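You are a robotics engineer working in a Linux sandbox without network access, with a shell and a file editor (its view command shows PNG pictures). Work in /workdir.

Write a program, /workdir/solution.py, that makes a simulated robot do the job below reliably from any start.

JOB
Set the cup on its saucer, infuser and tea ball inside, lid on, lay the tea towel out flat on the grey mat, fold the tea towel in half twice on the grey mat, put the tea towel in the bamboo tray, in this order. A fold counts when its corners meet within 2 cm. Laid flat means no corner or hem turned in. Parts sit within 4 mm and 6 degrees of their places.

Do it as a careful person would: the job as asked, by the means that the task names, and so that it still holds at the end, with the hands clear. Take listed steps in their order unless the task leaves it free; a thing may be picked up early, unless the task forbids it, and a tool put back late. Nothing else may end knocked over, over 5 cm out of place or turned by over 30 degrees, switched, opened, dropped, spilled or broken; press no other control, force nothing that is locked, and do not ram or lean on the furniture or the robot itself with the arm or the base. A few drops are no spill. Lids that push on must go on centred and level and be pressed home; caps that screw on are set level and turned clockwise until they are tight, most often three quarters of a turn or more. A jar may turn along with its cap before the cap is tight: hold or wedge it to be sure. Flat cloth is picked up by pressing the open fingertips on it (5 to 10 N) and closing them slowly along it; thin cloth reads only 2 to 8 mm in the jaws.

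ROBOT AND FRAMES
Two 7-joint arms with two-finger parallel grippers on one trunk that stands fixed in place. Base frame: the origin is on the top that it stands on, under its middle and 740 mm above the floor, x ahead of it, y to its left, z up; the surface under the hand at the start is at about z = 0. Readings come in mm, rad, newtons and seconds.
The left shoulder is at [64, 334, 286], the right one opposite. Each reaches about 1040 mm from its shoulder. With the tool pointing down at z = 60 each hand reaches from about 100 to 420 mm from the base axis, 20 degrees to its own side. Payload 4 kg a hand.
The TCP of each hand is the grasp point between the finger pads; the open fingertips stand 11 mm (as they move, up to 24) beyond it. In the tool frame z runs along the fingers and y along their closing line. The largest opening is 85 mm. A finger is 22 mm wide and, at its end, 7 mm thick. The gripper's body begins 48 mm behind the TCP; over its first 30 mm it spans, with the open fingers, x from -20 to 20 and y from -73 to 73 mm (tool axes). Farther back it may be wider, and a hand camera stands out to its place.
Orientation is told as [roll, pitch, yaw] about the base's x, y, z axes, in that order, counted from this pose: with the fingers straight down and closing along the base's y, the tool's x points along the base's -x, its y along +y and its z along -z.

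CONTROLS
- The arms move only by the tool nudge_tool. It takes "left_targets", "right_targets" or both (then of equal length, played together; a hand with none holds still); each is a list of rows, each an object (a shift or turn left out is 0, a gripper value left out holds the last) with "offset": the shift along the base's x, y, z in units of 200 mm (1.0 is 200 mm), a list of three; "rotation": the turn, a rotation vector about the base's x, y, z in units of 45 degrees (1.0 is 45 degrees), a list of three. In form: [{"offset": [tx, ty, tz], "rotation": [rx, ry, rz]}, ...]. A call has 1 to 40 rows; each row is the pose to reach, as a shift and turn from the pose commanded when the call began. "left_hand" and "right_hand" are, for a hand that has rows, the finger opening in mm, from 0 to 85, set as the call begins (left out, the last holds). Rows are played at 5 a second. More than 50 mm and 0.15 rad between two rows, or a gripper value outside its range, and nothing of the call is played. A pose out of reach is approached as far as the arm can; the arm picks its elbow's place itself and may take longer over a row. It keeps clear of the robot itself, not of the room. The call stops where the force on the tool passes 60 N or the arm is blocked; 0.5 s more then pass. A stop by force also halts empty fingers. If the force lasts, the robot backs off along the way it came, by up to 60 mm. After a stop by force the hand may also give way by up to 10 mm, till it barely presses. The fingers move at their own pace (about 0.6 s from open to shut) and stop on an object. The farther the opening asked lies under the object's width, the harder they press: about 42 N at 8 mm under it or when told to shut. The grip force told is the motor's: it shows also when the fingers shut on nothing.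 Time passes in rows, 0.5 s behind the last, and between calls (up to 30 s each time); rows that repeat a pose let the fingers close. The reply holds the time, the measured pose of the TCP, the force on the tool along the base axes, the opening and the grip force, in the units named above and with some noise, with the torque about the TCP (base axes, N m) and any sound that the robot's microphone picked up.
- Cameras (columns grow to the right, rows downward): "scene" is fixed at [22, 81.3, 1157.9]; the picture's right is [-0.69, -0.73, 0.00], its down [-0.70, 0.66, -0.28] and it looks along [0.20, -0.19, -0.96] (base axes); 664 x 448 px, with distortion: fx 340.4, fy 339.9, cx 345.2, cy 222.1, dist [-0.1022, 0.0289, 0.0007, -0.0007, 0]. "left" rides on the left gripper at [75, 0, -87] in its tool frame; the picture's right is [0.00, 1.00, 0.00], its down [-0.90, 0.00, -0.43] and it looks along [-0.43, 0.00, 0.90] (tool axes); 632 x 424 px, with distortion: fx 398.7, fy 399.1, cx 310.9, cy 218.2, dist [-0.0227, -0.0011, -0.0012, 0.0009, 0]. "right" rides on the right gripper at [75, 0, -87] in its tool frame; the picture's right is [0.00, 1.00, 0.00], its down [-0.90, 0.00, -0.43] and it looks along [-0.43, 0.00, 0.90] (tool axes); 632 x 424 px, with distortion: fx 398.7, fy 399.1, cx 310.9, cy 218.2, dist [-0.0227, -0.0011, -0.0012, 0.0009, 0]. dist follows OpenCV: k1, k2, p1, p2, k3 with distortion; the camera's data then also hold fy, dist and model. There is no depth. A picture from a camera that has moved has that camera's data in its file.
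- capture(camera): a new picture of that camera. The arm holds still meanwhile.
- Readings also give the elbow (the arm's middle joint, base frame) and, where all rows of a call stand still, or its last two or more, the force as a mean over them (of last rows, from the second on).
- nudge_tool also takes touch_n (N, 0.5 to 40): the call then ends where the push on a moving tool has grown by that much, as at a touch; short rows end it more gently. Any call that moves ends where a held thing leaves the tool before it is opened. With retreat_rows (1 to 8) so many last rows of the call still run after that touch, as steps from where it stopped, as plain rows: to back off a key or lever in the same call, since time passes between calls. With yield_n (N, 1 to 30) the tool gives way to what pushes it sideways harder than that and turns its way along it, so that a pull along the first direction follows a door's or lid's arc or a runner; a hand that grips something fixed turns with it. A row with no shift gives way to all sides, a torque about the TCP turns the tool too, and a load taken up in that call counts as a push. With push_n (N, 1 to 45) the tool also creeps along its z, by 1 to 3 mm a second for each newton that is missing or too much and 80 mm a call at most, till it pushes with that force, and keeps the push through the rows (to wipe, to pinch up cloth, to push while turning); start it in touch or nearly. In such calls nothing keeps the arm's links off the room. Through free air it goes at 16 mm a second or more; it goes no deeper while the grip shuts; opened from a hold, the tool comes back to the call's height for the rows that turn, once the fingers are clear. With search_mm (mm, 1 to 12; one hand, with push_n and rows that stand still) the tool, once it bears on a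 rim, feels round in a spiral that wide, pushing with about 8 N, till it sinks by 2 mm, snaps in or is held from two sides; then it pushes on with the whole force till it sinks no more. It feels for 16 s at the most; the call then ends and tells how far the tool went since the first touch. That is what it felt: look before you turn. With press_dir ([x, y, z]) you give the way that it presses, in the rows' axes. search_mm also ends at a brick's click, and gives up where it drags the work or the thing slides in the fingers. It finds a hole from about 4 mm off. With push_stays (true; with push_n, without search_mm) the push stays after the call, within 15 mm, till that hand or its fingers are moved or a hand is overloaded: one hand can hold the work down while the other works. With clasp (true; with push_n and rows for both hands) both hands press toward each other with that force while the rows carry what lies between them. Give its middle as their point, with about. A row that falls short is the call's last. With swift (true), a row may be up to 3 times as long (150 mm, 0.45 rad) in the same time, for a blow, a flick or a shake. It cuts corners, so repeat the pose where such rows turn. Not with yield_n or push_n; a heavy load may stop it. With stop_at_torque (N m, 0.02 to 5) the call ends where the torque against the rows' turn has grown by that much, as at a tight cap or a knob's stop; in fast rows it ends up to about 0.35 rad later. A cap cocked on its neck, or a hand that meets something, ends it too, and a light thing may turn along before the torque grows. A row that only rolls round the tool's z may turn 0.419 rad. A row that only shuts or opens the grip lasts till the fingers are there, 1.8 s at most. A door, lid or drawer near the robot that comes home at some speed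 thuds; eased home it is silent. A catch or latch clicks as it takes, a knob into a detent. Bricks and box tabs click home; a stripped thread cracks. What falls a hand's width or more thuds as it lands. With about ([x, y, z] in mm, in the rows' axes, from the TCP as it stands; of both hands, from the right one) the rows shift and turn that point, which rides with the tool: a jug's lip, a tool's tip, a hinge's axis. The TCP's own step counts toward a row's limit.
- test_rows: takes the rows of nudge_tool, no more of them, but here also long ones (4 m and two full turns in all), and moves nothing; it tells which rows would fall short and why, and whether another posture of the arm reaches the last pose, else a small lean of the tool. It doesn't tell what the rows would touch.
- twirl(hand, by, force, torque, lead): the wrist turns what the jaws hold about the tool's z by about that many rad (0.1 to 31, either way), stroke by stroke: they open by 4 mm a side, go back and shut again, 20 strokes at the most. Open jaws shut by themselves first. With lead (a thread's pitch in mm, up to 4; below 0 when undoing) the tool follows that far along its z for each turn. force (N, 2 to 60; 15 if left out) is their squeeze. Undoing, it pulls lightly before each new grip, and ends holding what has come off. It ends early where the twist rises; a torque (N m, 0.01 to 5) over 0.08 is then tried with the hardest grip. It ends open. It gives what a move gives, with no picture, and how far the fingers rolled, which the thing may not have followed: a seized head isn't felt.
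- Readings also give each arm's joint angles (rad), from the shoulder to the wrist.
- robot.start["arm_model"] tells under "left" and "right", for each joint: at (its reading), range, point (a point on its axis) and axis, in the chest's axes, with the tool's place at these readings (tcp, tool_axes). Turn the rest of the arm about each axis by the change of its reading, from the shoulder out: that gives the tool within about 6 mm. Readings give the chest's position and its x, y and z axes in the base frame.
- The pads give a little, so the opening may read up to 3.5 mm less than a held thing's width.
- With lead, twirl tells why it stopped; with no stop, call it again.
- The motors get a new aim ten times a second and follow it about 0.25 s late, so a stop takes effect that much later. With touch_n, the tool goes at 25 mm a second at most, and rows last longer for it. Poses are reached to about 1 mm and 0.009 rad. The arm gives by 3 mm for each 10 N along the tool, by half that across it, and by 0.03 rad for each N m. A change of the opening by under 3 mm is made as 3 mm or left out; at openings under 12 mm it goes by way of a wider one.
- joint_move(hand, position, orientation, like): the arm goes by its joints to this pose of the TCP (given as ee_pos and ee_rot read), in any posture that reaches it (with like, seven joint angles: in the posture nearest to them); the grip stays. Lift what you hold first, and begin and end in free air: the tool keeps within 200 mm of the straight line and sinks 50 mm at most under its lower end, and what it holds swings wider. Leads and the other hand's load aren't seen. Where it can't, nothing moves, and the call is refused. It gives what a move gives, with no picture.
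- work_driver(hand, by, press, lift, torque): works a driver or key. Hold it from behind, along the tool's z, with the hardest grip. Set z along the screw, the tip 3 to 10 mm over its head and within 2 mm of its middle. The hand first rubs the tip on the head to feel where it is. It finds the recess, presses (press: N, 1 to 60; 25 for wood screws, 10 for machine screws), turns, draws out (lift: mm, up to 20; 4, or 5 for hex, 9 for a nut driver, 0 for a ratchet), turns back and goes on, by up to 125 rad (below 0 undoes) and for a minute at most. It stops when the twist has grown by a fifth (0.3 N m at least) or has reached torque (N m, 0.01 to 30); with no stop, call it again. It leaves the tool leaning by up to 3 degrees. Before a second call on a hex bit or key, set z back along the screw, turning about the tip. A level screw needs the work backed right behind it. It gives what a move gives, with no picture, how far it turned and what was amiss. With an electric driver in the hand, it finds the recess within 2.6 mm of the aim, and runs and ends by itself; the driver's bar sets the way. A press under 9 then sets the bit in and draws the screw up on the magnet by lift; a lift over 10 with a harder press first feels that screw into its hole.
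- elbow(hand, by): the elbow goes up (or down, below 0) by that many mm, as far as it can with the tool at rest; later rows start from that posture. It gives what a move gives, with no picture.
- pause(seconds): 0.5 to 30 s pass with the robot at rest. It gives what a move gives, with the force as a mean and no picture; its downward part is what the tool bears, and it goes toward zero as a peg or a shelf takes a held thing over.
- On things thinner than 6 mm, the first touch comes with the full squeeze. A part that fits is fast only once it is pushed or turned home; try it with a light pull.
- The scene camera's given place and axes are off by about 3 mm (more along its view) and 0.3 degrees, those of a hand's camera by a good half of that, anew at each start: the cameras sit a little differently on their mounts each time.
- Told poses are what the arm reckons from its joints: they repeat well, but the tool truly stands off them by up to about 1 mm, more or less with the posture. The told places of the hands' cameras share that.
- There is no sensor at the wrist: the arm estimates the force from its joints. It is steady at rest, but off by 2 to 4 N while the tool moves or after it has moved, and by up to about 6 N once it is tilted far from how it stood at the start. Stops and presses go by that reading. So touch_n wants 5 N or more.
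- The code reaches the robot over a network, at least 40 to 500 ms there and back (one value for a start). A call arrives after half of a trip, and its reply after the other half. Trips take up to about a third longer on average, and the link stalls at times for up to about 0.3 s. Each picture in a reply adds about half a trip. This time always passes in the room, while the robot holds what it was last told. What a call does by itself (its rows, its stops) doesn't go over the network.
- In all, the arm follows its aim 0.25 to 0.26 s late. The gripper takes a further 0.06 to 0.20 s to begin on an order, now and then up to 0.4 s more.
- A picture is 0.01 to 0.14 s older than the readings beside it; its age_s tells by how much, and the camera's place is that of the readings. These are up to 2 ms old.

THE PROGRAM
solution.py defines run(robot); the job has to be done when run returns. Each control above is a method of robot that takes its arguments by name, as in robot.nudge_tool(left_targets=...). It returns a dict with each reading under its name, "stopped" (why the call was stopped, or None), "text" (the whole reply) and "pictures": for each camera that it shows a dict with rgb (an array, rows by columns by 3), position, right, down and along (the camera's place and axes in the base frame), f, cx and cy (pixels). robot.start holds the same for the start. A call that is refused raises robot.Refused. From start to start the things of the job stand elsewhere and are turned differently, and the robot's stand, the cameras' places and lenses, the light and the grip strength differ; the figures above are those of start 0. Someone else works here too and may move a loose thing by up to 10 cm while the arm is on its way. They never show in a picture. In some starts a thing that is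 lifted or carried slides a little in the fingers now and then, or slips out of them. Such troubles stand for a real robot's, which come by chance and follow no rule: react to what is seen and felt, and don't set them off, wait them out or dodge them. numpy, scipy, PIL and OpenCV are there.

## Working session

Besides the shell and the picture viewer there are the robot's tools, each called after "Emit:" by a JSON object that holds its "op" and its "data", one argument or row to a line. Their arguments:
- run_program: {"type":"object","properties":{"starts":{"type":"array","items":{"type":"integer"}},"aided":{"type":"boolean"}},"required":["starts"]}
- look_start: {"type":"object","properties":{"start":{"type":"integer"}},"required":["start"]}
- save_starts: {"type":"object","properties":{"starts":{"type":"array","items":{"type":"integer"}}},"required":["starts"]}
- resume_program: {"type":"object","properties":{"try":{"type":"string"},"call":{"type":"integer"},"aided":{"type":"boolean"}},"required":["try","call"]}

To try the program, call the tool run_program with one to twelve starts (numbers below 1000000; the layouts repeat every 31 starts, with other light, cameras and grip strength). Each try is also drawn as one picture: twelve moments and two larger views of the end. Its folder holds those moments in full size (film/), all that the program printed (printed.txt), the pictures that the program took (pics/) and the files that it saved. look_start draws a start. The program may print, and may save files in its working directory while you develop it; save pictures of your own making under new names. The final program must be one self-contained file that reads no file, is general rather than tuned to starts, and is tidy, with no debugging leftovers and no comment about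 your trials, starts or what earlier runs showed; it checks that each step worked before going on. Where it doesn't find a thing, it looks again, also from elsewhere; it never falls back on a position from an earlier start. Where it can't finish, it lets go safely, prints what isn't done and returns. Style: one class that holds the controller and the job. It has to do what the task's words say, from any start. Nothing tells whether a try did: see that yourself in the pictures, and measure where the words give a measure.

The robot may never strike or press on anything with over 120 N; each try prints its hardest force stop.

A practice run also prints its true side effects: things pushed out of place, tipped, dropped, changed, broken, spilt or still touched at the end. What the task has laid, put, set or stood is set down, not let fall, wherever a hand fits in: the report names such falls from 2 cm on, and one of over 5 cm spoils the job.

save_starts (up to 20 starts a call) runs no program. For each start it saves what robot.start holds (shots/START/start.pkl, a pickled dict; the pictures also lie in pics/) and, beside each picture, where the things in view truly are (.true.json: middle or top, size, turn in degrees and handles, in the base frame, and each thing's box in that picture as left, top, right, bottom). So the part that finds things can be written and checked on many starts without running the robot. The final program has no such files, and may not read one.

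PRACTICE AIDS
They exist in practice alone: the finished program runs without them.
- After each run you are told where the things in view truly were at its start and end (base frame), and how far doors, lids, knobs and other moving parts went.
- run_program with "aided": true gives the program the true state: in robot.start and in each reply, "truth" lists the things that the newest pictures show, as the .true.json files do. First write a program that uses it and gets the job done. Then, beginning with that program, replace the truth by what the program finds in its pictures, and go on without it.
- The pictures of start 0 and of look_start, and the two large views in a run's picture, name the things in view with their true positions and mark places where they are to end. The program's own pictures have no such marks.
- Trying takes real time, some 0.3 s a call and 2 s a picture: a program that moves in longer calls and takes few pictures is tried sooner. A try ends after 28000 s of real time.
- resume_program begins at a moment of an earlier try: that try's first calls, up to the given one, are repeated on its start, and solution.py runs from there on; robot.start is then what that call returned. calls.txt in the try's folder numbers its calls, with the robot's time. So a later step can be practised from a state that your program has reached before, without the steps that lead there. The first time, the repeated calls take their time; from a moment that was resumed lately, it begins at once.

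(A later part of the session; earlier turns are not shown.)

```bash
cd /workdir/dev; cat p_clothvis.py; sed -n 1,200p p_cloth.py
```

```text
    # ---------------------------------------------------------- seeing the towel

    def see_towel(self, picture, around, height=2.0):
        """Outline and corners of the towel in a picture, or None."""
        image, seen, origin = self.top_view(picture, [around[0], around[1], height], 400)
        image = cv2.GaussianBlur(image.astype(np.float32), (0, 0), 0.8)
        hue = np.log((image[..., 2] + 10) / (image[..., 0] + 10)) * seen
        if (hue > 0.33).sum() < 400:
            return None
        blue = np.clip((hue - np.median(hue[hue > 0.33]) + 0.5) / 0.4, 0, 1) * seen
        mask = cv2.morphologyEx((blue > 0.35).astype(np.uint8), cv2.MORPH_OPEN, np.ones((3, 3)))
        mask = cv2.morphologyEx(mask, cv2.MORPH_CLOSE, cv2.getStructuringElement(cv2.MORPH_ELLIPSE, (15, 15)))
        ring = max(cv2.findContours(mask, cv2.RETR_EXTERNAL, cv2.CHAIN_APPROX_NONE)[0], key=cv2.contourArea)
        area = cv2.contourArea(ring, True)
        if abs(area) < 600:
            return None
        ring = ring[::int(np.sign(area)), 0].astype(float)
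        ring = np.r_[ring, ring[:1]]
        walked = np.r_[0, np.cumsum(np.linalg.norm(np.diff(ring, axis=0), axis=1))]
        ring = np.stack([np.interp(np.arange(walked[-1]), walked, ring[:, k]) for k in (0, 1)], 1)
        clear = self.sample(cv2.erode(seen.astype(np.uint8), np.ones((9, 9))), ring[None])[0] > 0
        towel = {"outline": np.c_[ring + origin[:2], np.zeros(len(ring))], "area": abs(area), "whole": clear.all(),
                 "blue": blue, "origin": origin}
        towel["centre"] = towel["outline"].mean(0)
        towel["tips"] = [self.describe_tip(towel, index) for index in self.tip_indices(towel["outline"]) if clear[index]]
        return towel

    def frame(self, towel):
        """The least rectangle round the towel: middle, axes (across and along the site) and size along them."""
        middle, size, turn = cv2.minAreaRect(towel["outline"][:, :2].astype(np.float32))
        quarters = round((self.azimuth(self.across) - turn) / 90)
        across = self.heading(turn + 90 * quarters)
        return np.r_[middle, 0.0], across, np.cross(UP, across), np.roll(size, quarters)

    def corners(self, towel):
        """Where the middle parts of the towel's four sides would meet, anticlockwise from the near left."""
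        middle, across, along, size = self.frame(towel)
        points = np.stack([(towel["outline"] - middle) @ axis for axis in (across, along)], 1)
        lines = []
        for axis, side in ((0, -1), (1, -1), (0, 1), (1, 1)):
            part = points[(side * points[:, axis] > 0) & (np.abs(points[:, 1 - axis]) < 0.36 * size[1 - axis])]
            slope, offset = np.polyfit(part[:, 1 - axis], part[:, axis], 1)
            lines.append([*np.roll([1, -slope], axis), -offset])
        meets = np.cross(lines, np.roll(lines, -1, 0))
        return middle + meets[:, :2] / meets[:, 2:] @ [across, along]

    def tip_indices(self, outline):
        """Where an anticlockwise outline, one point a mm, comes to a point."""
        ahead, behind = np.roll(outline, -20, 0) - outline, np.roll(outline, 20, 0) - outline
        angle = np.degrees(np.arctan2(self.cross(ahead, behind), (ahead * behind).sum(1))) % 360
        sharpest = np.min([np.roll(angle, k) for k in range(-10, 11)], 0)
        return np.flatnonzero((angle < 145) & (angle == sharpest))

    def describe_tip(self, towel, index):
        """A point of the outline, with a score for how well the stripes there fit a corner of the towel.

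        "odds" are the log odds that it is a corner, from that score, its sharpness and how far it stands out.
        """
        outline = towel["outline"]
        sides = [self.unit(outline[(index + 20 * way) % len(outline)] - outline[index]) for way in (1, -1)]
        tip = {"index": index, "point": outline[index], "sides": sides, "score": 0.0}
        bluntness = max(np.degrees(np.arccos(sides[0] @ sides[1])) - 92, 0)
        a, b = np.meshgrid(np.arange(2.0, 46), np.arange(2.0, 42))
        stripes = np.maximum(np.clip(4.0 - np.abs(a + 0.5 - STRIPE * LONG), 0, 2),
                             np.clip(3.6 - np.abs(b + 0.5 - STRIPE * SHORT), 0, 2))
        for span in (22, 42):
            hems = []
            for way in (1, -1):
                points = outline[(index + way * np.arange(4, span)) % len(outline)]
                middle = points.mean(0)
                along = np.linalg.svd(points - middle, full_matrices=False)[2][0]
                hems.append((middle, along * np.sign(along @ (middle - outline[index])),
                             np.abs(self.cross(points - middle, along)).max()))
            (first, ahead, bow), (second, behind, other_bow) = hems
            if self.cross(ahead, behind) < 0.88 or max(bow, other_bow) > 2.5:
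                continue
            point = first + ahead * self.cross(second - first, behind) / self.cross(ahead, behind)
            if self.gap(point, outline[index]) > 6:
                continue
            for long, short in ((ahead, behind), (behind, ahead)):
                places = point - towel["origin"] + a[..., None] * long + b[..., None] * short
                white = 1 - self.sample(towel["blue"], places)
                score = np.corrcoef(white.ravel(), stripes.ravel())[0, 1] if white.std() > 0.01 else 0.0
                if score > tip["score"]:
                    tip.update(point=point, sides=[ahead, behind], score=score)
        tip["odds"] = (8 * max(tip["score"] - 0.45, 0) - 0.05 * bluntness
                       + 0.009 * self.gap(tip["point"], towel["centre"]) - 1)
        return tip

    # ------------------------------------------------------- looking at the towel

    def site_point(self, across, along, height=0.0):
        """A point given from the middle of the towel's site; across leads from the left hand to the right."""
        return self.site + across * self.across + along * self.along + height * UP

    def rest_pose(self, hand):
        """Where a hand waits, out of the other's way and sight."""
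        point = self.site_point(-250, 330, 240) if hand == "left" else self.site_point(330, -160, 300)
        return self.make_pose(hand, point, self.bearing(hand, point) + 180)

    def way_up(self, hand):
        """A pose above the hand's present one; the left hand also draws away from the right arm's base."""
        away = self.pose(hand)[:3] - self.shoulder["right"]
        room = max(0, 220 - np.hypot(*away[:2])) if hand == "left" else 0
        return self.shifted(self.raised(hand, 160), room * self.unit(away * [1, 1, 0]))

    def retire(self, hand):
        return [self.way_up(hand), self.rest_pose(hand)]

    def look_at_towel(self, hand, point, yaw, distance, height=2.0):
        """See the towel with one hand's camera, while the other hand waits or keeps its hold."""
        goals = {hand: self.view_pose(hand, point, yaw, distance, -20 if hand == "left" else -12)}
        if OTHER[hand] not in self.holding:
            goals[OTHER[hand]] = self.rest_pose(OTHER[hand])
        if min(self.pose(free)[2] for free in goals) < 150:
            self.move({free: self.way_up(free) for free in goals})
        self.move(goals, opening=OPEN)
        return self.see_towel(self.hand_picture(hand), point, height)

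    def survey_towel(self, point, distance=570, height=2.0):
        """Look at the towel where it should lie, and search for it if it does not show there whole."""
        towel = self.look_at_towel("left", point, self.azimuth(self.across) + 180, distance, height)
        return towel if towel and towel["whole"] else self.search_towel(height)

    def search_towel(self, height=2.0):
        """Look for the towel with the right hand, wherever the overhead camera or the last look suggests."""
        self.move({hand: self.retire(hand) for hand in HANDS})
        around = self.site_point(250, -120)
        towel = self.see_towel(self.capture("scene"), around)
        for yaw in (180, 135, 225):
            around = towel["centre"] if towel else around
            towel = self.look_at_towel("right", around, yaw, 530, height) or towel
            if towel and towel["whole"]:
                break
        if not towel:
            raise Trouble("the towel is not to be seen")
        return towel

    # --------------------------------------------------------- pinching the towel

    def table_pose(self, hand, point, yaw, pitch):
        """The pose that sets both fingertips on the table about the point."""
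        return self.make_pose(hand, point * [1, 1, 0] + 11 * np.sin(np.radians(abs(pitch))) * UP, yaw, pitch)

    def pinch_poses(self, hand, point, closing, opening=PINCH):
        """The table poses that close along that line, in reach and clear of all else."""
        poses = []
        for side in (90, -90):
            for pitch in sorted(range(-36, 37, 3), key=abs):
                pose = self.table_pose(hand, point, self.azimuth(closing) + side, pitch)
                if (25 < self.twist(hand, pose) < 335 and self.in_reach(hand, pose)
                        and self.clearance(pose, opening, self.obstacles) > 1):
                    poses.append(pose)
                    break
        return poses

    def tip_pinches(self, hand, tip, hem=None):
        """Ways to pinch a tip, as (cost, pose); best is to close square to a hem that leaves it in that direction."""
        middle = self.unit(tip["sides"][0] + tip["sides"][1])
        grips = [(40, tip["point"] + 22 * middle, middle), (90, tip["point"] + 20 * middle, np.cross(UP, middle))]
        if tip["score"] > SURE or hem is not None and tip["sides"][0] @ tip["sides"][1] < 0.3:
            for edge in tip["sides"]:
                inward = self.unit(middle - (middle @ edge) * edge)
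                grips.append((0 if hem is None or edge @ hem > 0.7 else 70, tip["point"] + 14 * edge + 16 * inward, inward))
        return [(cost + 3 * abs(pose[4]), pose)
                for cost, point, closing in grips for pose in self.pinch_poses(hand, point, closing)]

    def strain(self, hand, yaw, points):
        """A cost for how near the wrist comes to its stops at those points, and the hand to other things at the last."""
        worst = max(abs(yaw - self.bearing(hand, point) - 180) for point in points)
        room = self.clearance(np.r_[points[-1], yaw, 0, 0], PINCH, self.obstacles)
        return 0.3 * worst + 3 * max(0, worst - 140) + 2 * max(0, -room)

    def pinch(self, poses, opening=PINCH):
        """Press the open fingertips on the cloth and shut them; any other free hand makes way."""
        for hand in set(HANDS) - set(poses) - self.holding:
            if self.gap(self.pose(hand), self.rest_pose(hand)) > 20:
                self.go({hand: self.retire(hand)})
        self.go({hand: self.shifted(pose, 150 * UP) for hand, pose in poses.items()}, opening=opening)
        for hand in poses:
            self.straighten(hand)
        self.go({hand: self.shifted(pose, 12 * UP) for hand, pose in poses.items()})
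        for hand, pose in poses.items():
            self.holding.add(hand)
            self.move({hand: self.shifted(pose, -10 * UP)}, step=5, rigid=True, touch_n=6)
            self.grip([hand], 0, hold=1, push_n=8)
            self.check_hold()

    def check_hold(self):
        if not all(0.7 < self.width(hand) < 25 for hand in self.holding):
            raise Trouble("the towel is not in the fingers")

    def carry(self, paths, **options):
        """A move with the towel in the fingers."""
        self.go(paths, **options)
        self.check_hold()

    def let_go(self, hands, opening=PINCH):
        self.grip(hands, opening)
        self.holding -= set(hands)
        self.move({hand: self.shifted(self.pose(hand), -60 * self.fingers(self.pose(hand))) for hand in hands})

    def put_down_towel(self):
        """Lower whatever still hangs in the fingers onto the site and let go."""
        for hand in sorted(self.holding, key=self.width):
            pose = self.pose(hand)
            if self.holding == {hand} and self.width(hand) > 0.7 and pose[2] > 30:
                side = -1 if hand == "left" else 1
                course = self.site_point(60 * side, 120, max(pose[2], 130)), self.site_point(90 * side, -60, 12)
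                if self.move({hand: [np.r_[point, pose[3], 0, 0] for point in course]}) == "fell short":
                    self.straighten(hand)
                    self.move({hand: np.r_[course[1], pose[3], 0, 0]})
            self.let_go([hand])
            self.move({hand: self.retire(hand)})

    # -------------------------------------------------------- spreading the towel

    def pair_path(self, stations):
        """Waypoints for both hands from pairs of points; each hand turns with the line between the two."""
        poses = {hand: self.pose(hand) for hand in HANDS}
        start = self.azimuth(poses["right"] - poses["left"])
        paths = {hand: [] for hand in HANDS}
        for points in stations:
            turn = self.wrapped(self.azimuth(points[1] - points[0]) - start)
            for hand, point in zip(HANDS, points):
                pose = self.eased(hand, np.r_[point, poses[hand][3] + turn, 0.0, 0.0])
                paths[hand].append(self.cleared(hand, pose, PINCH))
        return paths

    @staticmethod
    def station(middle, direction, width):
        return middle - width / 2 * direction, middle + width / 2 * direction

    def pair_station(self):
        left, right = self.pose("left")[:3], self.pose("right")[:3]
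        return (left + right) / 2, self.unit((right - left) * [1, 1, 0]), self.gap(left, right)

    def carry_pair(self, middle, direction):
        """Lift what both hands hold and bring it to hang there."""
        start, first, width = self.pair_station()
        turn = self.wrapped(self.azimuth(direction) - self.azimuth(first))
        start[2] = max(start[2], 200)
        self.carry(self.pair_path([
            self.station(start + (middle - start) * share, self.heading(self.azimuth(first) + turn * share), width - 6)
            for share in np.linspace(0, 1, 2 + int(abs(turn) / 30))]))

    def pull_taut(self):
        """Move the hands apart until the cloth between them pulls; returns their distance."""
        middle, direction, _ = self.pair_station()
        self.move(self.pair_path([self.station(middle, direction, np.hypot(LONG, SHORT))]), step=4.5, touch_n=5)
        self.check_hold()
        return self.pair_station()[2]

    def hem_course(self):
        """The places that the middle of a held short hem passes as the towel is laid.

        The towel is drawn over the table's edge first, so that its far hem trails.
        """
        return [self.site_point(0, along, height)
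                for along, height in ((150, 380), (270, 365), (270, 325), (150, 290), (-102, 35), (-140, 20))]

    def hem_stations(self, hand):
        """The points that this hand passes as it lays the towel by a short hem."""
        return [self.station(place, self.across, SHORT - 30)[HANDS.index(hand)] for place in self.hem_course()]

    def lay_by_hem(self, width):
        """Draw the towel, hanging by a short hem, down onto its site; the opened fingers sweep that hem outward."""
        self.go(self.pair_path([self.station(place, self.across, width - 10) for place in self.hem_course()[1:]]), step=38)
        self.grip(HANDS, PINCH)
        self.holding.clear()
        self.move({hand: [self.shifted(self.pose(hand), -ahead * self.along - 10 * UP) for ahead in (10, 52)]
                   for hand in HANDS}, step=18)

    def lay_for_next_corner(self, width):
        """Draw the towel, hanging by a diagonal or a long hem, down so that a free corner trails onto the site."""
        if width > LONG:
            turn, course = 0, ((-165, 240, 290, 10), (-160, 170, 215, 10), (-135, -20, 100, 15), (-115, -130, 8, 45))
        else:
            turn, course = -35, ((125, 213, 330, 10), (50, 105, 235, 10), (-89, -93, 35, 10), (-115, -130, 8, 10))
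        direction = self.heading(self.azimuth(self.across) + turn)
        self.carry(self.pair_path([(self.site_point(*left), self.site_point(*left) + (width - slack) * direction)
                                   for *left, slack in course]))

    def stretch_and_lay(self):
        """Stretch what both hands hold and lay the towel by it, once it is a short hem.

        Until then the right hand moves on from corner to corner, while the left one keeps its hold.
        """
```

```bash
cd /workdir/dev; sed -n 200,410p p_cloth.py; cat harness.py; cat brief.py
```

```text
        """
        for _ in range(4):
            self.carry_pair(self.hem_course()[0], self.across)
            width = self.pull_taut()
            if width < SHORT:
                return self.lay_by_hem(width)
            self.lay_for_next_corner(width)
            self.let_go(["right"])
            self.pinch({"right": self.second_corner("right")})
        raise Trouble("no short hem comes to hand")

    def hems(self, towel):
        """The stretches of the outline that may be free short hems, as (doubt, first tip, second tip)."""
        found = []
        for first, second in permutations(towel["tips"], 2):
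            reach = second["point"] - first["point"]
            shortfall = SHORT - np.linalg.norm(reach)
            outline = np.roll(towel["outline"], -first["index"], 0)
            stretch = outline[:(second["index"] - first["index"]) % len(outline) + 1] - first["point"]
            bow = np.abs(self.cross(stretch, self.unit(reach))).max()
            doubt = np.logaddexp(0, [-first["odds"], -second["odds"]]).sum() + max(shortfall, bow) / 60
            if -12 < shortfall < 90 and bow < 45 and doubt < 4 * towel["area"] / (LONG * SHORT) - 0.8:
                found.append((doubt, first, second))
        return found

    def best_hem_hold(self, towel):
        """The best poses in which to take a free short hem with both hands, or None."""
        choices = []
        for doubt, *tips in self.hems(towel):
            for order in (tips, tips[::-1]):
                line = self.unit(order[1]["point"] - order[0]["point"])
                turn = self.wrapped(self.azimuth(self.across) - self.azimuth(line))
                if not -55 < turn < 110:
                    continue
                options = [[(cost + self.strain(hand, pose[3] + turn, self.hem_stations(hand)), pose)
                            for cost, pose in self.tip_pinches(hand, order[k], (1 - 2 * k) * line)]
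                           for k, hand in enumerate(HANDS)]
                choices += [(300 * doubt + a + b, {"left": left, "right": right})
                            for a, left in options[0] for b, right in options[1]
                            if self.between_hands((left, right), PINCH) > 40]
        return min(choices, key=lambda choice: choice[0])[1] if choices else None

    def drag_by_corner(self, towel):
        """Hang the towel from its likeliest corner in the right hand and draw it out over the mat."""
        start, end = self.site_point(-120, 130, 480), self.site_point(265, -235, 8)
        choices = []
        for tip in towel["tips"]:
            turn = self.wrapped(self.azimuth(start - end) - self.azimuth(tip["sides"][0] + tip["sides"][1]))
            merit = 150 * tip["odds"] - 2 * max(0, self.outside(self.mat, tip["point"]) + 20) + self.random.uniform(0, 80)
            for cost, pose in self.tip_pinches("right", tip):
                yaw = self.make_pose("right", (start + end) / 2, pose[3] + turn)[3]
                choices.append((cost + self.strain("right", yaw, (start, end)) - merit, pose, yaw))
        if not choices:
            raise Trouble("no part of the towel is in reach")
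        _, pose, yaw = min(choices, key=lambda choice: choice[0])
        self.pinch({"right": pose})
        above = np.r_[(pose[:2] + self.site[:2]) / 2, 440]
        self.carry({"right": [self.raised("right", 200), np.r_[above, (pose[3] + yaw) / 2, 0, 0], np.r_[start, yaw, 0, 0]]})
        self.carry({"right": np.r_[end, yaw, 0, 0]})

    def second_corner(self, hand):
        """A pinch for the free hand: best a corner a short hem away from the held one.

        The left hand, which begins, may also take the far end; the right one takes a corner that trails.
        """
        view = (self.site_point(25, -30), 180, 570) if hand == "left" else (self.site_point(70, 40), 215, 450)
        towel = self.look_at_towel(hand, *view)
        held, choices = self.pose(OTHER[hand]), []
        for tip in towel["tips"] if towel else []:
            line = (tip["point"] - held[:3]) * (1 if hand == "right" else -1)
            distance = self.gap(tip["point"], held)
            if hand == "left":
                merit = 2 * distance + 300 * (tip["score"] > 0.8 and distance < LONG)
            elif line @ self.along > 120:
                merit = -2 * abs(distance - SHORT + 20)
            else:
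                continue
            turn = self.azimuth(self.across) - self.azimuth(line)
            merit += 100 * tip["odds"]
            choices += [(cost + self.strain(hand, pose[3] + turn, self.hem_stations(hand)) - merit, pose)
                        for cost, pose in self.tip_pinches(hand, tip, self.unit(held[:3] - tip["point"]))
                        if distance > 180 and self.between_hands((pose, held), PINCH) > 30]
        if not choices:
            raise Trouble("no second corner is in reach")
        return min(choices, key=lambda choice: choice[0])[1]

    def lies_flat(self, towel, tolerance):
        """Whether the towel lies open on its site, and no corner or hem falls short by more than the tolerance."""
        middle, across, _, size = self.frame(towel)
        offset, outline = middle - self.site, towel["outline"]
        if (np.abs(size - [SHORT, LONG]).max() > 15 or across @ self.across < 0.98
                or abs(offset @ self.across) > 35 or offset @ self.along < -50 or self.outside(self.mat, outline).max() > 0):
            return False
        corners = self.corners(towel)
        sides = self.gap(corners, np.roll(corners, -1, 0))
        border = np.linspace(corners, np.roll(corners, -1, 0), 12, endpoint=False).reshape(-1, 1, 3)
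        return (self.gap(border, outline).min(1).max() < tolerance
                and (sides - [SHORT, LONG, SHORT, LONG]).reshape(2, 2).mean(0).min() > -6 - tolerance)

    def spread_towel(self, towel):
        """Lay the towel out flat on its site; returns how it lies.

        It is laid again by a hem for as long as that helps, else it is shaken out from one corner.
        """
        lays, before = 0, 0.0
        for _ in range(ROUNDS):
            if self.lies_flat(towel, min(5 + 0.7 * lays, 10)):
                return towel
            share = towel["area"] / (LONG * SHORT)
            hold = self.best_hem_hold(towel) if share > min(before + 0.02, 0.9) else None
            lays, before = lays + (share > 0.9), share if hold else 0.0
            try:
                if not hold:
                    self.drag_by_corner(towel)
                self.pinch(hold or {"left": self.second_corner("left")})
                self.stretch_and_lay()
            except Trouble as trouble:
                self.note(trouble)
            self.put_down_towel()
            towel = self.survey_towel(self.site_point(0, 5))
        raise Trouble("the towel does not lie flat")

    # ---------------------------------------------------------- folding the towel

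    def check_fold(self, towel, wanted):
        """The folded towel's outline has to fill a rectangle of the wanted size."""
        if not towel or not towel["whole"]:
            raise Trouble("the folded towel is not to be seen")
        size = self.frame(towel)[3]
        if np.abs(size - wanted - 4).max() > 18 or towel["area"] < 0.84 * size.prod():
            raise Trouble("the fold came out crooked")
        return towel

    def fold_lengthwise(self, towel):
        """Lift the towel by the middles of its short hems and lay the two halves down together."""
        middle, across, along, _ = self.frame(towel)
        corners, poses = self.corners(towel), {}
        for hand, side, hem in zip(HANDS, (1, -1), (corners[2:], corners[:2])):
            point = hem.mean(0) - 12 * side * along - 3 * across
            choices = [pose for pose in self.pinch_poses(hand, point, across) if self.heading(pose[3]) @ along < 0]
            if not choices:
                raise Trouble("the short hems are out of reach")
            poses[hand] = choices[0]
        self.pinch(poses)
        held = {hand: self.pose(hand) * [1, 1, 0, 1, 1, 0] for hand in HANDS}

        def course(*places):
            return {hand: [self.shifted(pose, shift * across + height * UP) for shift, height in places]
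                    for hand, pose in held.items()}

        self.carry(course((0, 156), (-106, 151)), step=25, hold=3)
        self.go(course((-86, 132), (-26, 107), (70, 16), (85, 7)), step=25)
        self.let_go(HANDS, 30)
        return self.check_fold(self.survey_towel(middle + 10 * across, 510, 6), (SHORT / 2, LONG))

    def fold_crosswise(self, strip):
        """Lift the strip by its middle and lay the two halves down together.

        The right hand pinches the closed side and raises a ridge, in which the left hand takes both layers.
        """
        middle, across, along, size = self.frame(strip)
        yaw = self.azimuth(across) + 180
        side = strip["outline"][np.abs((strip["outline"] - middle) @ along) < 20]
        spine = middle + ((side - middle) @ across).max() * across - 3 * along
        right = self.table_pose("right", spine - 8 * across, yaw, 12)
        left = self.make_pose("left", spine - 116 * across + 26 * UP, yaw, -12)
        self.pinch({"right": right})
        self.carry({"right": self.shifted(right, 78 * UP)}, step=20)
        self.go({"left": [self.shifted(left, 170 * UP - 70 * across), self.shifted(left, 55 * UP), left]}, opening=50)
        self.holding.add("left")
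        self.grip(["left"], 0, hold=1)
        if self.width("left") < 3.5:
            raise Trouble("the left hand does not hold both layers")
        line = self.site_point((spine - self.site) @ self.across - 62, 0)

        def course(*places):
            """The left hand holds the cloth 26 mm deeper: below the right one at first, behind it at last."""
            return {"left": [np.r_[line - 57 * self.across + (ahead - 26 * laid) * self.along
                                   + (height - 26 * (1 - laid)) * UP, left[3], -12, 30 * laid]
                             for ahead, height, laid in places],
                    "right": [np.r_[line + 57 * self.across + ahead * self.along + height * UP, right[3], 12, 30 * laid]
                              for ahead, height, laid in places]}

        self.carry(course(((spine - self.site) @ self.along, 184, 0), (-180, 182, 0)), step=30, hold=3)
        self.carry(course((-130, 145, 0), (-20, 130, 0), (70, 80, 0.5), (145, 20, 1), (160, 11, 1)), step=20)
        self.let_go(HANDS, 20)
        return self.check_fold(self.survey_towel(line + 85 * self.along, 340, 10), (SHORT / 2, LONG / 2))

    def put_in_tray(self, stack):
        """Hang the folded towel from the middle of its last fold and draw it over the rim into the tray."""
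        middle, across, along, size = self.frame(stack)
        back = stack["outline"][(stack["outline"] - middle) @ along > size[1] / 2 - 25]
        spine = middle + (np.ptp(back @ across) / 2 + (back @ across).min() - middle @ across) * across
        spine += ((back[np.abs((back - spine) @ across) < 15] - middle) @ along).max() * along
        pose = self.table_pose("right", spine - 10 * along, self.azimuth(across) + 180, 0)
        self.pinch({"right": pose}, 40)
        way = self.heading(self.azimuth(self.along) + (self.tray["yaw"] - self.azimuth(self.along) + 45) % 90 - 45)

        def course(*places):
            return [self.make_pose("right", self.tray["centre"] + ahead * way + height * UP, self.azimuth(way) + 90)
                    for ahead, height in places]

        lifted = [self.shifted(pose, 110 * UP - 50 * along), self.shifted(pose, 215 * UP - 120 * along)]
        self.carry({"right": lifted + course((-220, 215))}, step=30, hold=2)
        self.carry({"right": course((-170, 150), (-60, 125), (35, 50), (75, 25), (75, 14))}, step=20)
        self.let_go(["right"], 26)
        stack = self.look_at_towel("right", self.tray["centre"], self.azimuth(way) + 90, 350, 14)
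        if self.outside(self.tray, self.check_fold(stack, (SHORT / 2, LONG / 2))["outline"]).max() > -4:
            raise Trouble("the towel lies on the tray's rim")


import time, os, pickle, traceback
np.set_printoptions(suppress=True, precision=1, linewidth=200)
_LOG = open('log.txt', 'w')
def log(*a): print(*a, file=_LOG, flush=True)
_Q = np.sqrt(.5)
def UV(p): return np.array([_Q*(p[0]-p[1]), _Q*(p[0]+p[1]), p[2]])
def WW(u, v, z=0): return np.array([_Q*(u+v), _Q*(v-u), z])
class Dev(TeaService):
    def __init__(s, robot):
        s.n = 0; s.tr = robot.start.get('truth'); s.k = 0; s.things = {}; s.T0=time.time()
        s.note_truth(robot.start)
        super().__init__(robot)
        if 'left_ee_pos' not in s.state: s.command('pause', seconds=.5)
    def note_truth(s, r):
        for x in r.get('truth') or []: s.things[x['name']] = x
    def command(s, name, **k):
        t = time.time(); r = super().command(name, **k); s.n += 1; s.note_truth(r)
        if name == 'capture':
            x = s.things.get('tea towel')
            log(f'#{s.n} cap', k['camera'], *([[UV(c).round().astype(int).tolist() for c in x['own_corners']], x['lies_open'], x['top_z']] if x and r.get('truth') else []))
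        else:
            ex = [l[:90] for l in r['text'].split('\n') if not l.startswith(('left', 'right', 'chest', 'time'))]
            hs = [h for h in HANDS if h+'_targets' in k or k.get('hand') == h]
            if name in ('joint_move', 'elbow'): ex.append(r[k['hand']+'_joint angles'])
            log(f"#{s.n} t={r.get('time_s')}", name if name!='nudge_tool' else '', *[f"{h[0].upper()}{UV(s.pose(h))} tw{s.twist(h,s.pose(h)):.0f} {s.pose(h)[4:].round()} w{s.width(h)} F{np.array(r[h+'_wrist_force']).round().astype(int)}" +(f" E{UV(r['right_elbow']).round()}" if h=='right' else '') for h in hs], *ex)
        return r
    def move(s, *a, **k):
        r = super().move(*a, **k)
        if r == 'fell short': log('   FELL SHORT', {h: UV(np.atleast_2d(p)[-1]) for h, p in a[0].items()}, {h: s.state[h+'_joint angles'] for h in a[0]})
        return r
    def see_towel(s, picture, around, *a, **k):
        t = super().see_towel(picture, around, *a, **k); s.k += 1
        if t:
            im, seen, org = s.top_view(picture, [t['centre'][0], t['centre'][1], 2], 270)
            im = im[:, :, ::-1].copy(); im[~seen] //= 2
            px = lambda p: tuple((p-org)[:2].round().astype(int).tolist())
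            x = s.things.get('tea towel'); cs = np.array(x['own_corners']) if x else np.zeros((0, 3))
            for c in cs: cv2.circle(im, px(c), 6, (0, 0, 255), 1)
            im = im[::-1].copy()
            for tip in t['tips']:
                q = px(tip['point']); q = (q[0], im.shape[0]-1-q[1]); cv2.circle(im, q, 2, (0, 255, 0), -1)
                if tip['odds'] > -1.2: cv2.putText(im, f"{tip['odds']:.1f}", q, 0, .6, (0, 255, 255), 2)
            cv2.imwrite(f'v{s.k:02d}_{s.n}.png', im)
            pickle.dump(dict(picture=picture, around=around, cs=cs, open=x and x['lies_open']), open(f'v{s.k:02d}_{s.n}.pkl', 'wb'))
            log('   seen', s.k, 'whole', t['whole'], 'area %.3f' % (t['area']/LONG/SHORT), [(UV(p['point'])[:2].round().astype(int).tolist(), round(float(p['score']), 2)) for p in t['tips'] if p['score'] > .35])
        return t
    def truth_site(s):
        T = {x['name']: x for x in pickle.load(open('/workdir/dev/truths.pkl', 'rb'))[int(os.getcwd().split('start')[-1]) % 31]}
        s.across = s.heading(-45); s.along = s.heading(45)
        s.mat = s.block(T['grey mat']['top'], 135, (430, 270), 0, 0)
        s.tray = s.block(T['bamboo tray']['centre'], T['bamboo tray']['yaw'], (120, 120), 18, 28)
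        c = np.mean([T[n]['centre'] for n in ('tall tea cup', 'tea ball')], 0); sa = np.array(T['wooden saucer']['centre'])
        lo = max(UV(sa)[0]+52, UV(c)[0]+115); hi = UV(s.tray['centre'])[0]-124
        s.site = WW((lo+hi)/2, UV(s.mat['centre'])[1]+270-196); log('site', UV(s.site))
        s.obstacles = [s.tray, s.block(c, T['tall tea cup']['yaw'], (100, 100), 10, 14), s.post(sa, 52, 15), s.post(sa, 36, 112), s.post(s.shoulder['right'], 82, 700)]
    def check_fold(s, t, w):
        if t: f = s.frame(t); log('   fold size', f[3], 'fill %.3f' % (t['area']/f[3].prod()), 'at', UV(f[0]), 'az %.1f' % s.azimuth(f[1]))
        x = s.things.get('tea towel')
        if x and s.tr: c = np.array(x['own_corners']); d = s.gap(c[:, None], c[None]); log('   TRUE fold', int(w[1]), 'spread', round(d[d < 200].max()), [UV(p).round().astype(int).tolist() for p in c], x['lies_open'])
        return super().check_fold(t, w)
    def lies_flat(s, t, tol):
        r = super().lies_flat(t, tol); x = s.things.get('tea towel')
        if s.state['time_s'] > getattr(s, 'LIMIT', 1e9) and not r: raise Trouble('time')
        if t['area'] > .85*LONG*SHORT:
            f = s.frame(t); c = s.corners(t); true = ''
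            if x and s.tr:
                cs = np.array(x['own_corners']); k = [np.argmin(s.gap(cs, p)) for p in c]
                true = ' '.join('%d/%d' % ((p-cs[i])@s.unit(p-f[0]), cs[i][2]) for p, i in zip(c, k))
            log('   FLAT?', r, x and x['lies_open'], 'tol %.1f' % tol, s.gap(c, np.roll(c, -1, 0)).round(), UV(f[0]-s.site)[:2].round(), 'az %.0f' % s.azimuth(f[1]), 'gaps', s.gap(c[:, None], t['outline']).min(1).round(), true)
        return r
    def note(s, t): log('!! trouble', t)
def traced(*names):
    for n in names:
        def wrap(f, n=n):
            def g(s, *a, **k):
                log('>>', n, *[x for x in a if isinstance(x, (str, int, float))]); r = f(s, *a, **k)
                if isinstance(r, (bool, float, np.floating, np.bool_)): log('<<', n, r)
                return r
            return g
        if hasattr(Dev, n): setattr(Dev, n, wrap(getattr(Dev, n)))
def run(robot):
    s = Dev(robot)
    try: experiment(s)
    except Exception: log(traceback.format_exc()); print('EXC', traceback.format_exc()[-300:])
    log('real', round(time.time()-s.T0))
import sys,glob,re
for d in sorted(glob.glob(f'/workdir/runs/{sys.argv[1]}*'),key=lambda d:int(d.split('start')[-1])):
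    out=[]
    for l in open(d+'/log.txt'):
        l=l.rstrip()
        m=re.match(r'#(\d+) cap (left|right) \[\[.*\]\] ([\d.]+)',l)
        if m: out.append(f'#{m[1]}:{float(m[3])*100:.0f}')
        elif l.startswith('>> '):
            w=l.split(); k={'drag_by_corner':'DRAG','lay_by_diagonal':'diag','smooth_out':'smooth','fold_lengthwise':'FOLD1','fold_crosswise':'FOLD2','put_in_tray':'TRAY','search_towel':'search'}.get(w[1])
            if w[1]=='lay_by_hem': k=('S' if float(w[2])<300 else 'L')+w[2][:3]
            if w[1]=='variant': k='('+w[2]+')'
            if w[1]=='lay_for_next_corner': k=('D' if float(w[2])>360 else 'L')+w[2][:3]
            if k: out.append(k)
        elif l.startswith('!!'): out.append(l.replace('trouble ','')[:60])
        elif 'FELL SHORT' in l: out.append('SHORT!')
        elif 'leant' in l or 'passed' in l or 'blocked' in l: out.append('HIT!'+l.split()[0])
        elif 'FLAT? True' in l: out.append('OK')
        elif 'TRUE fold' in l: out.append('spread='+l.split()[4])
        elif l.startswith(('real','DONE','Traceback')): out.append(l[:12])
    print(d.split('start')[-1]+':',' '.join(out))
```

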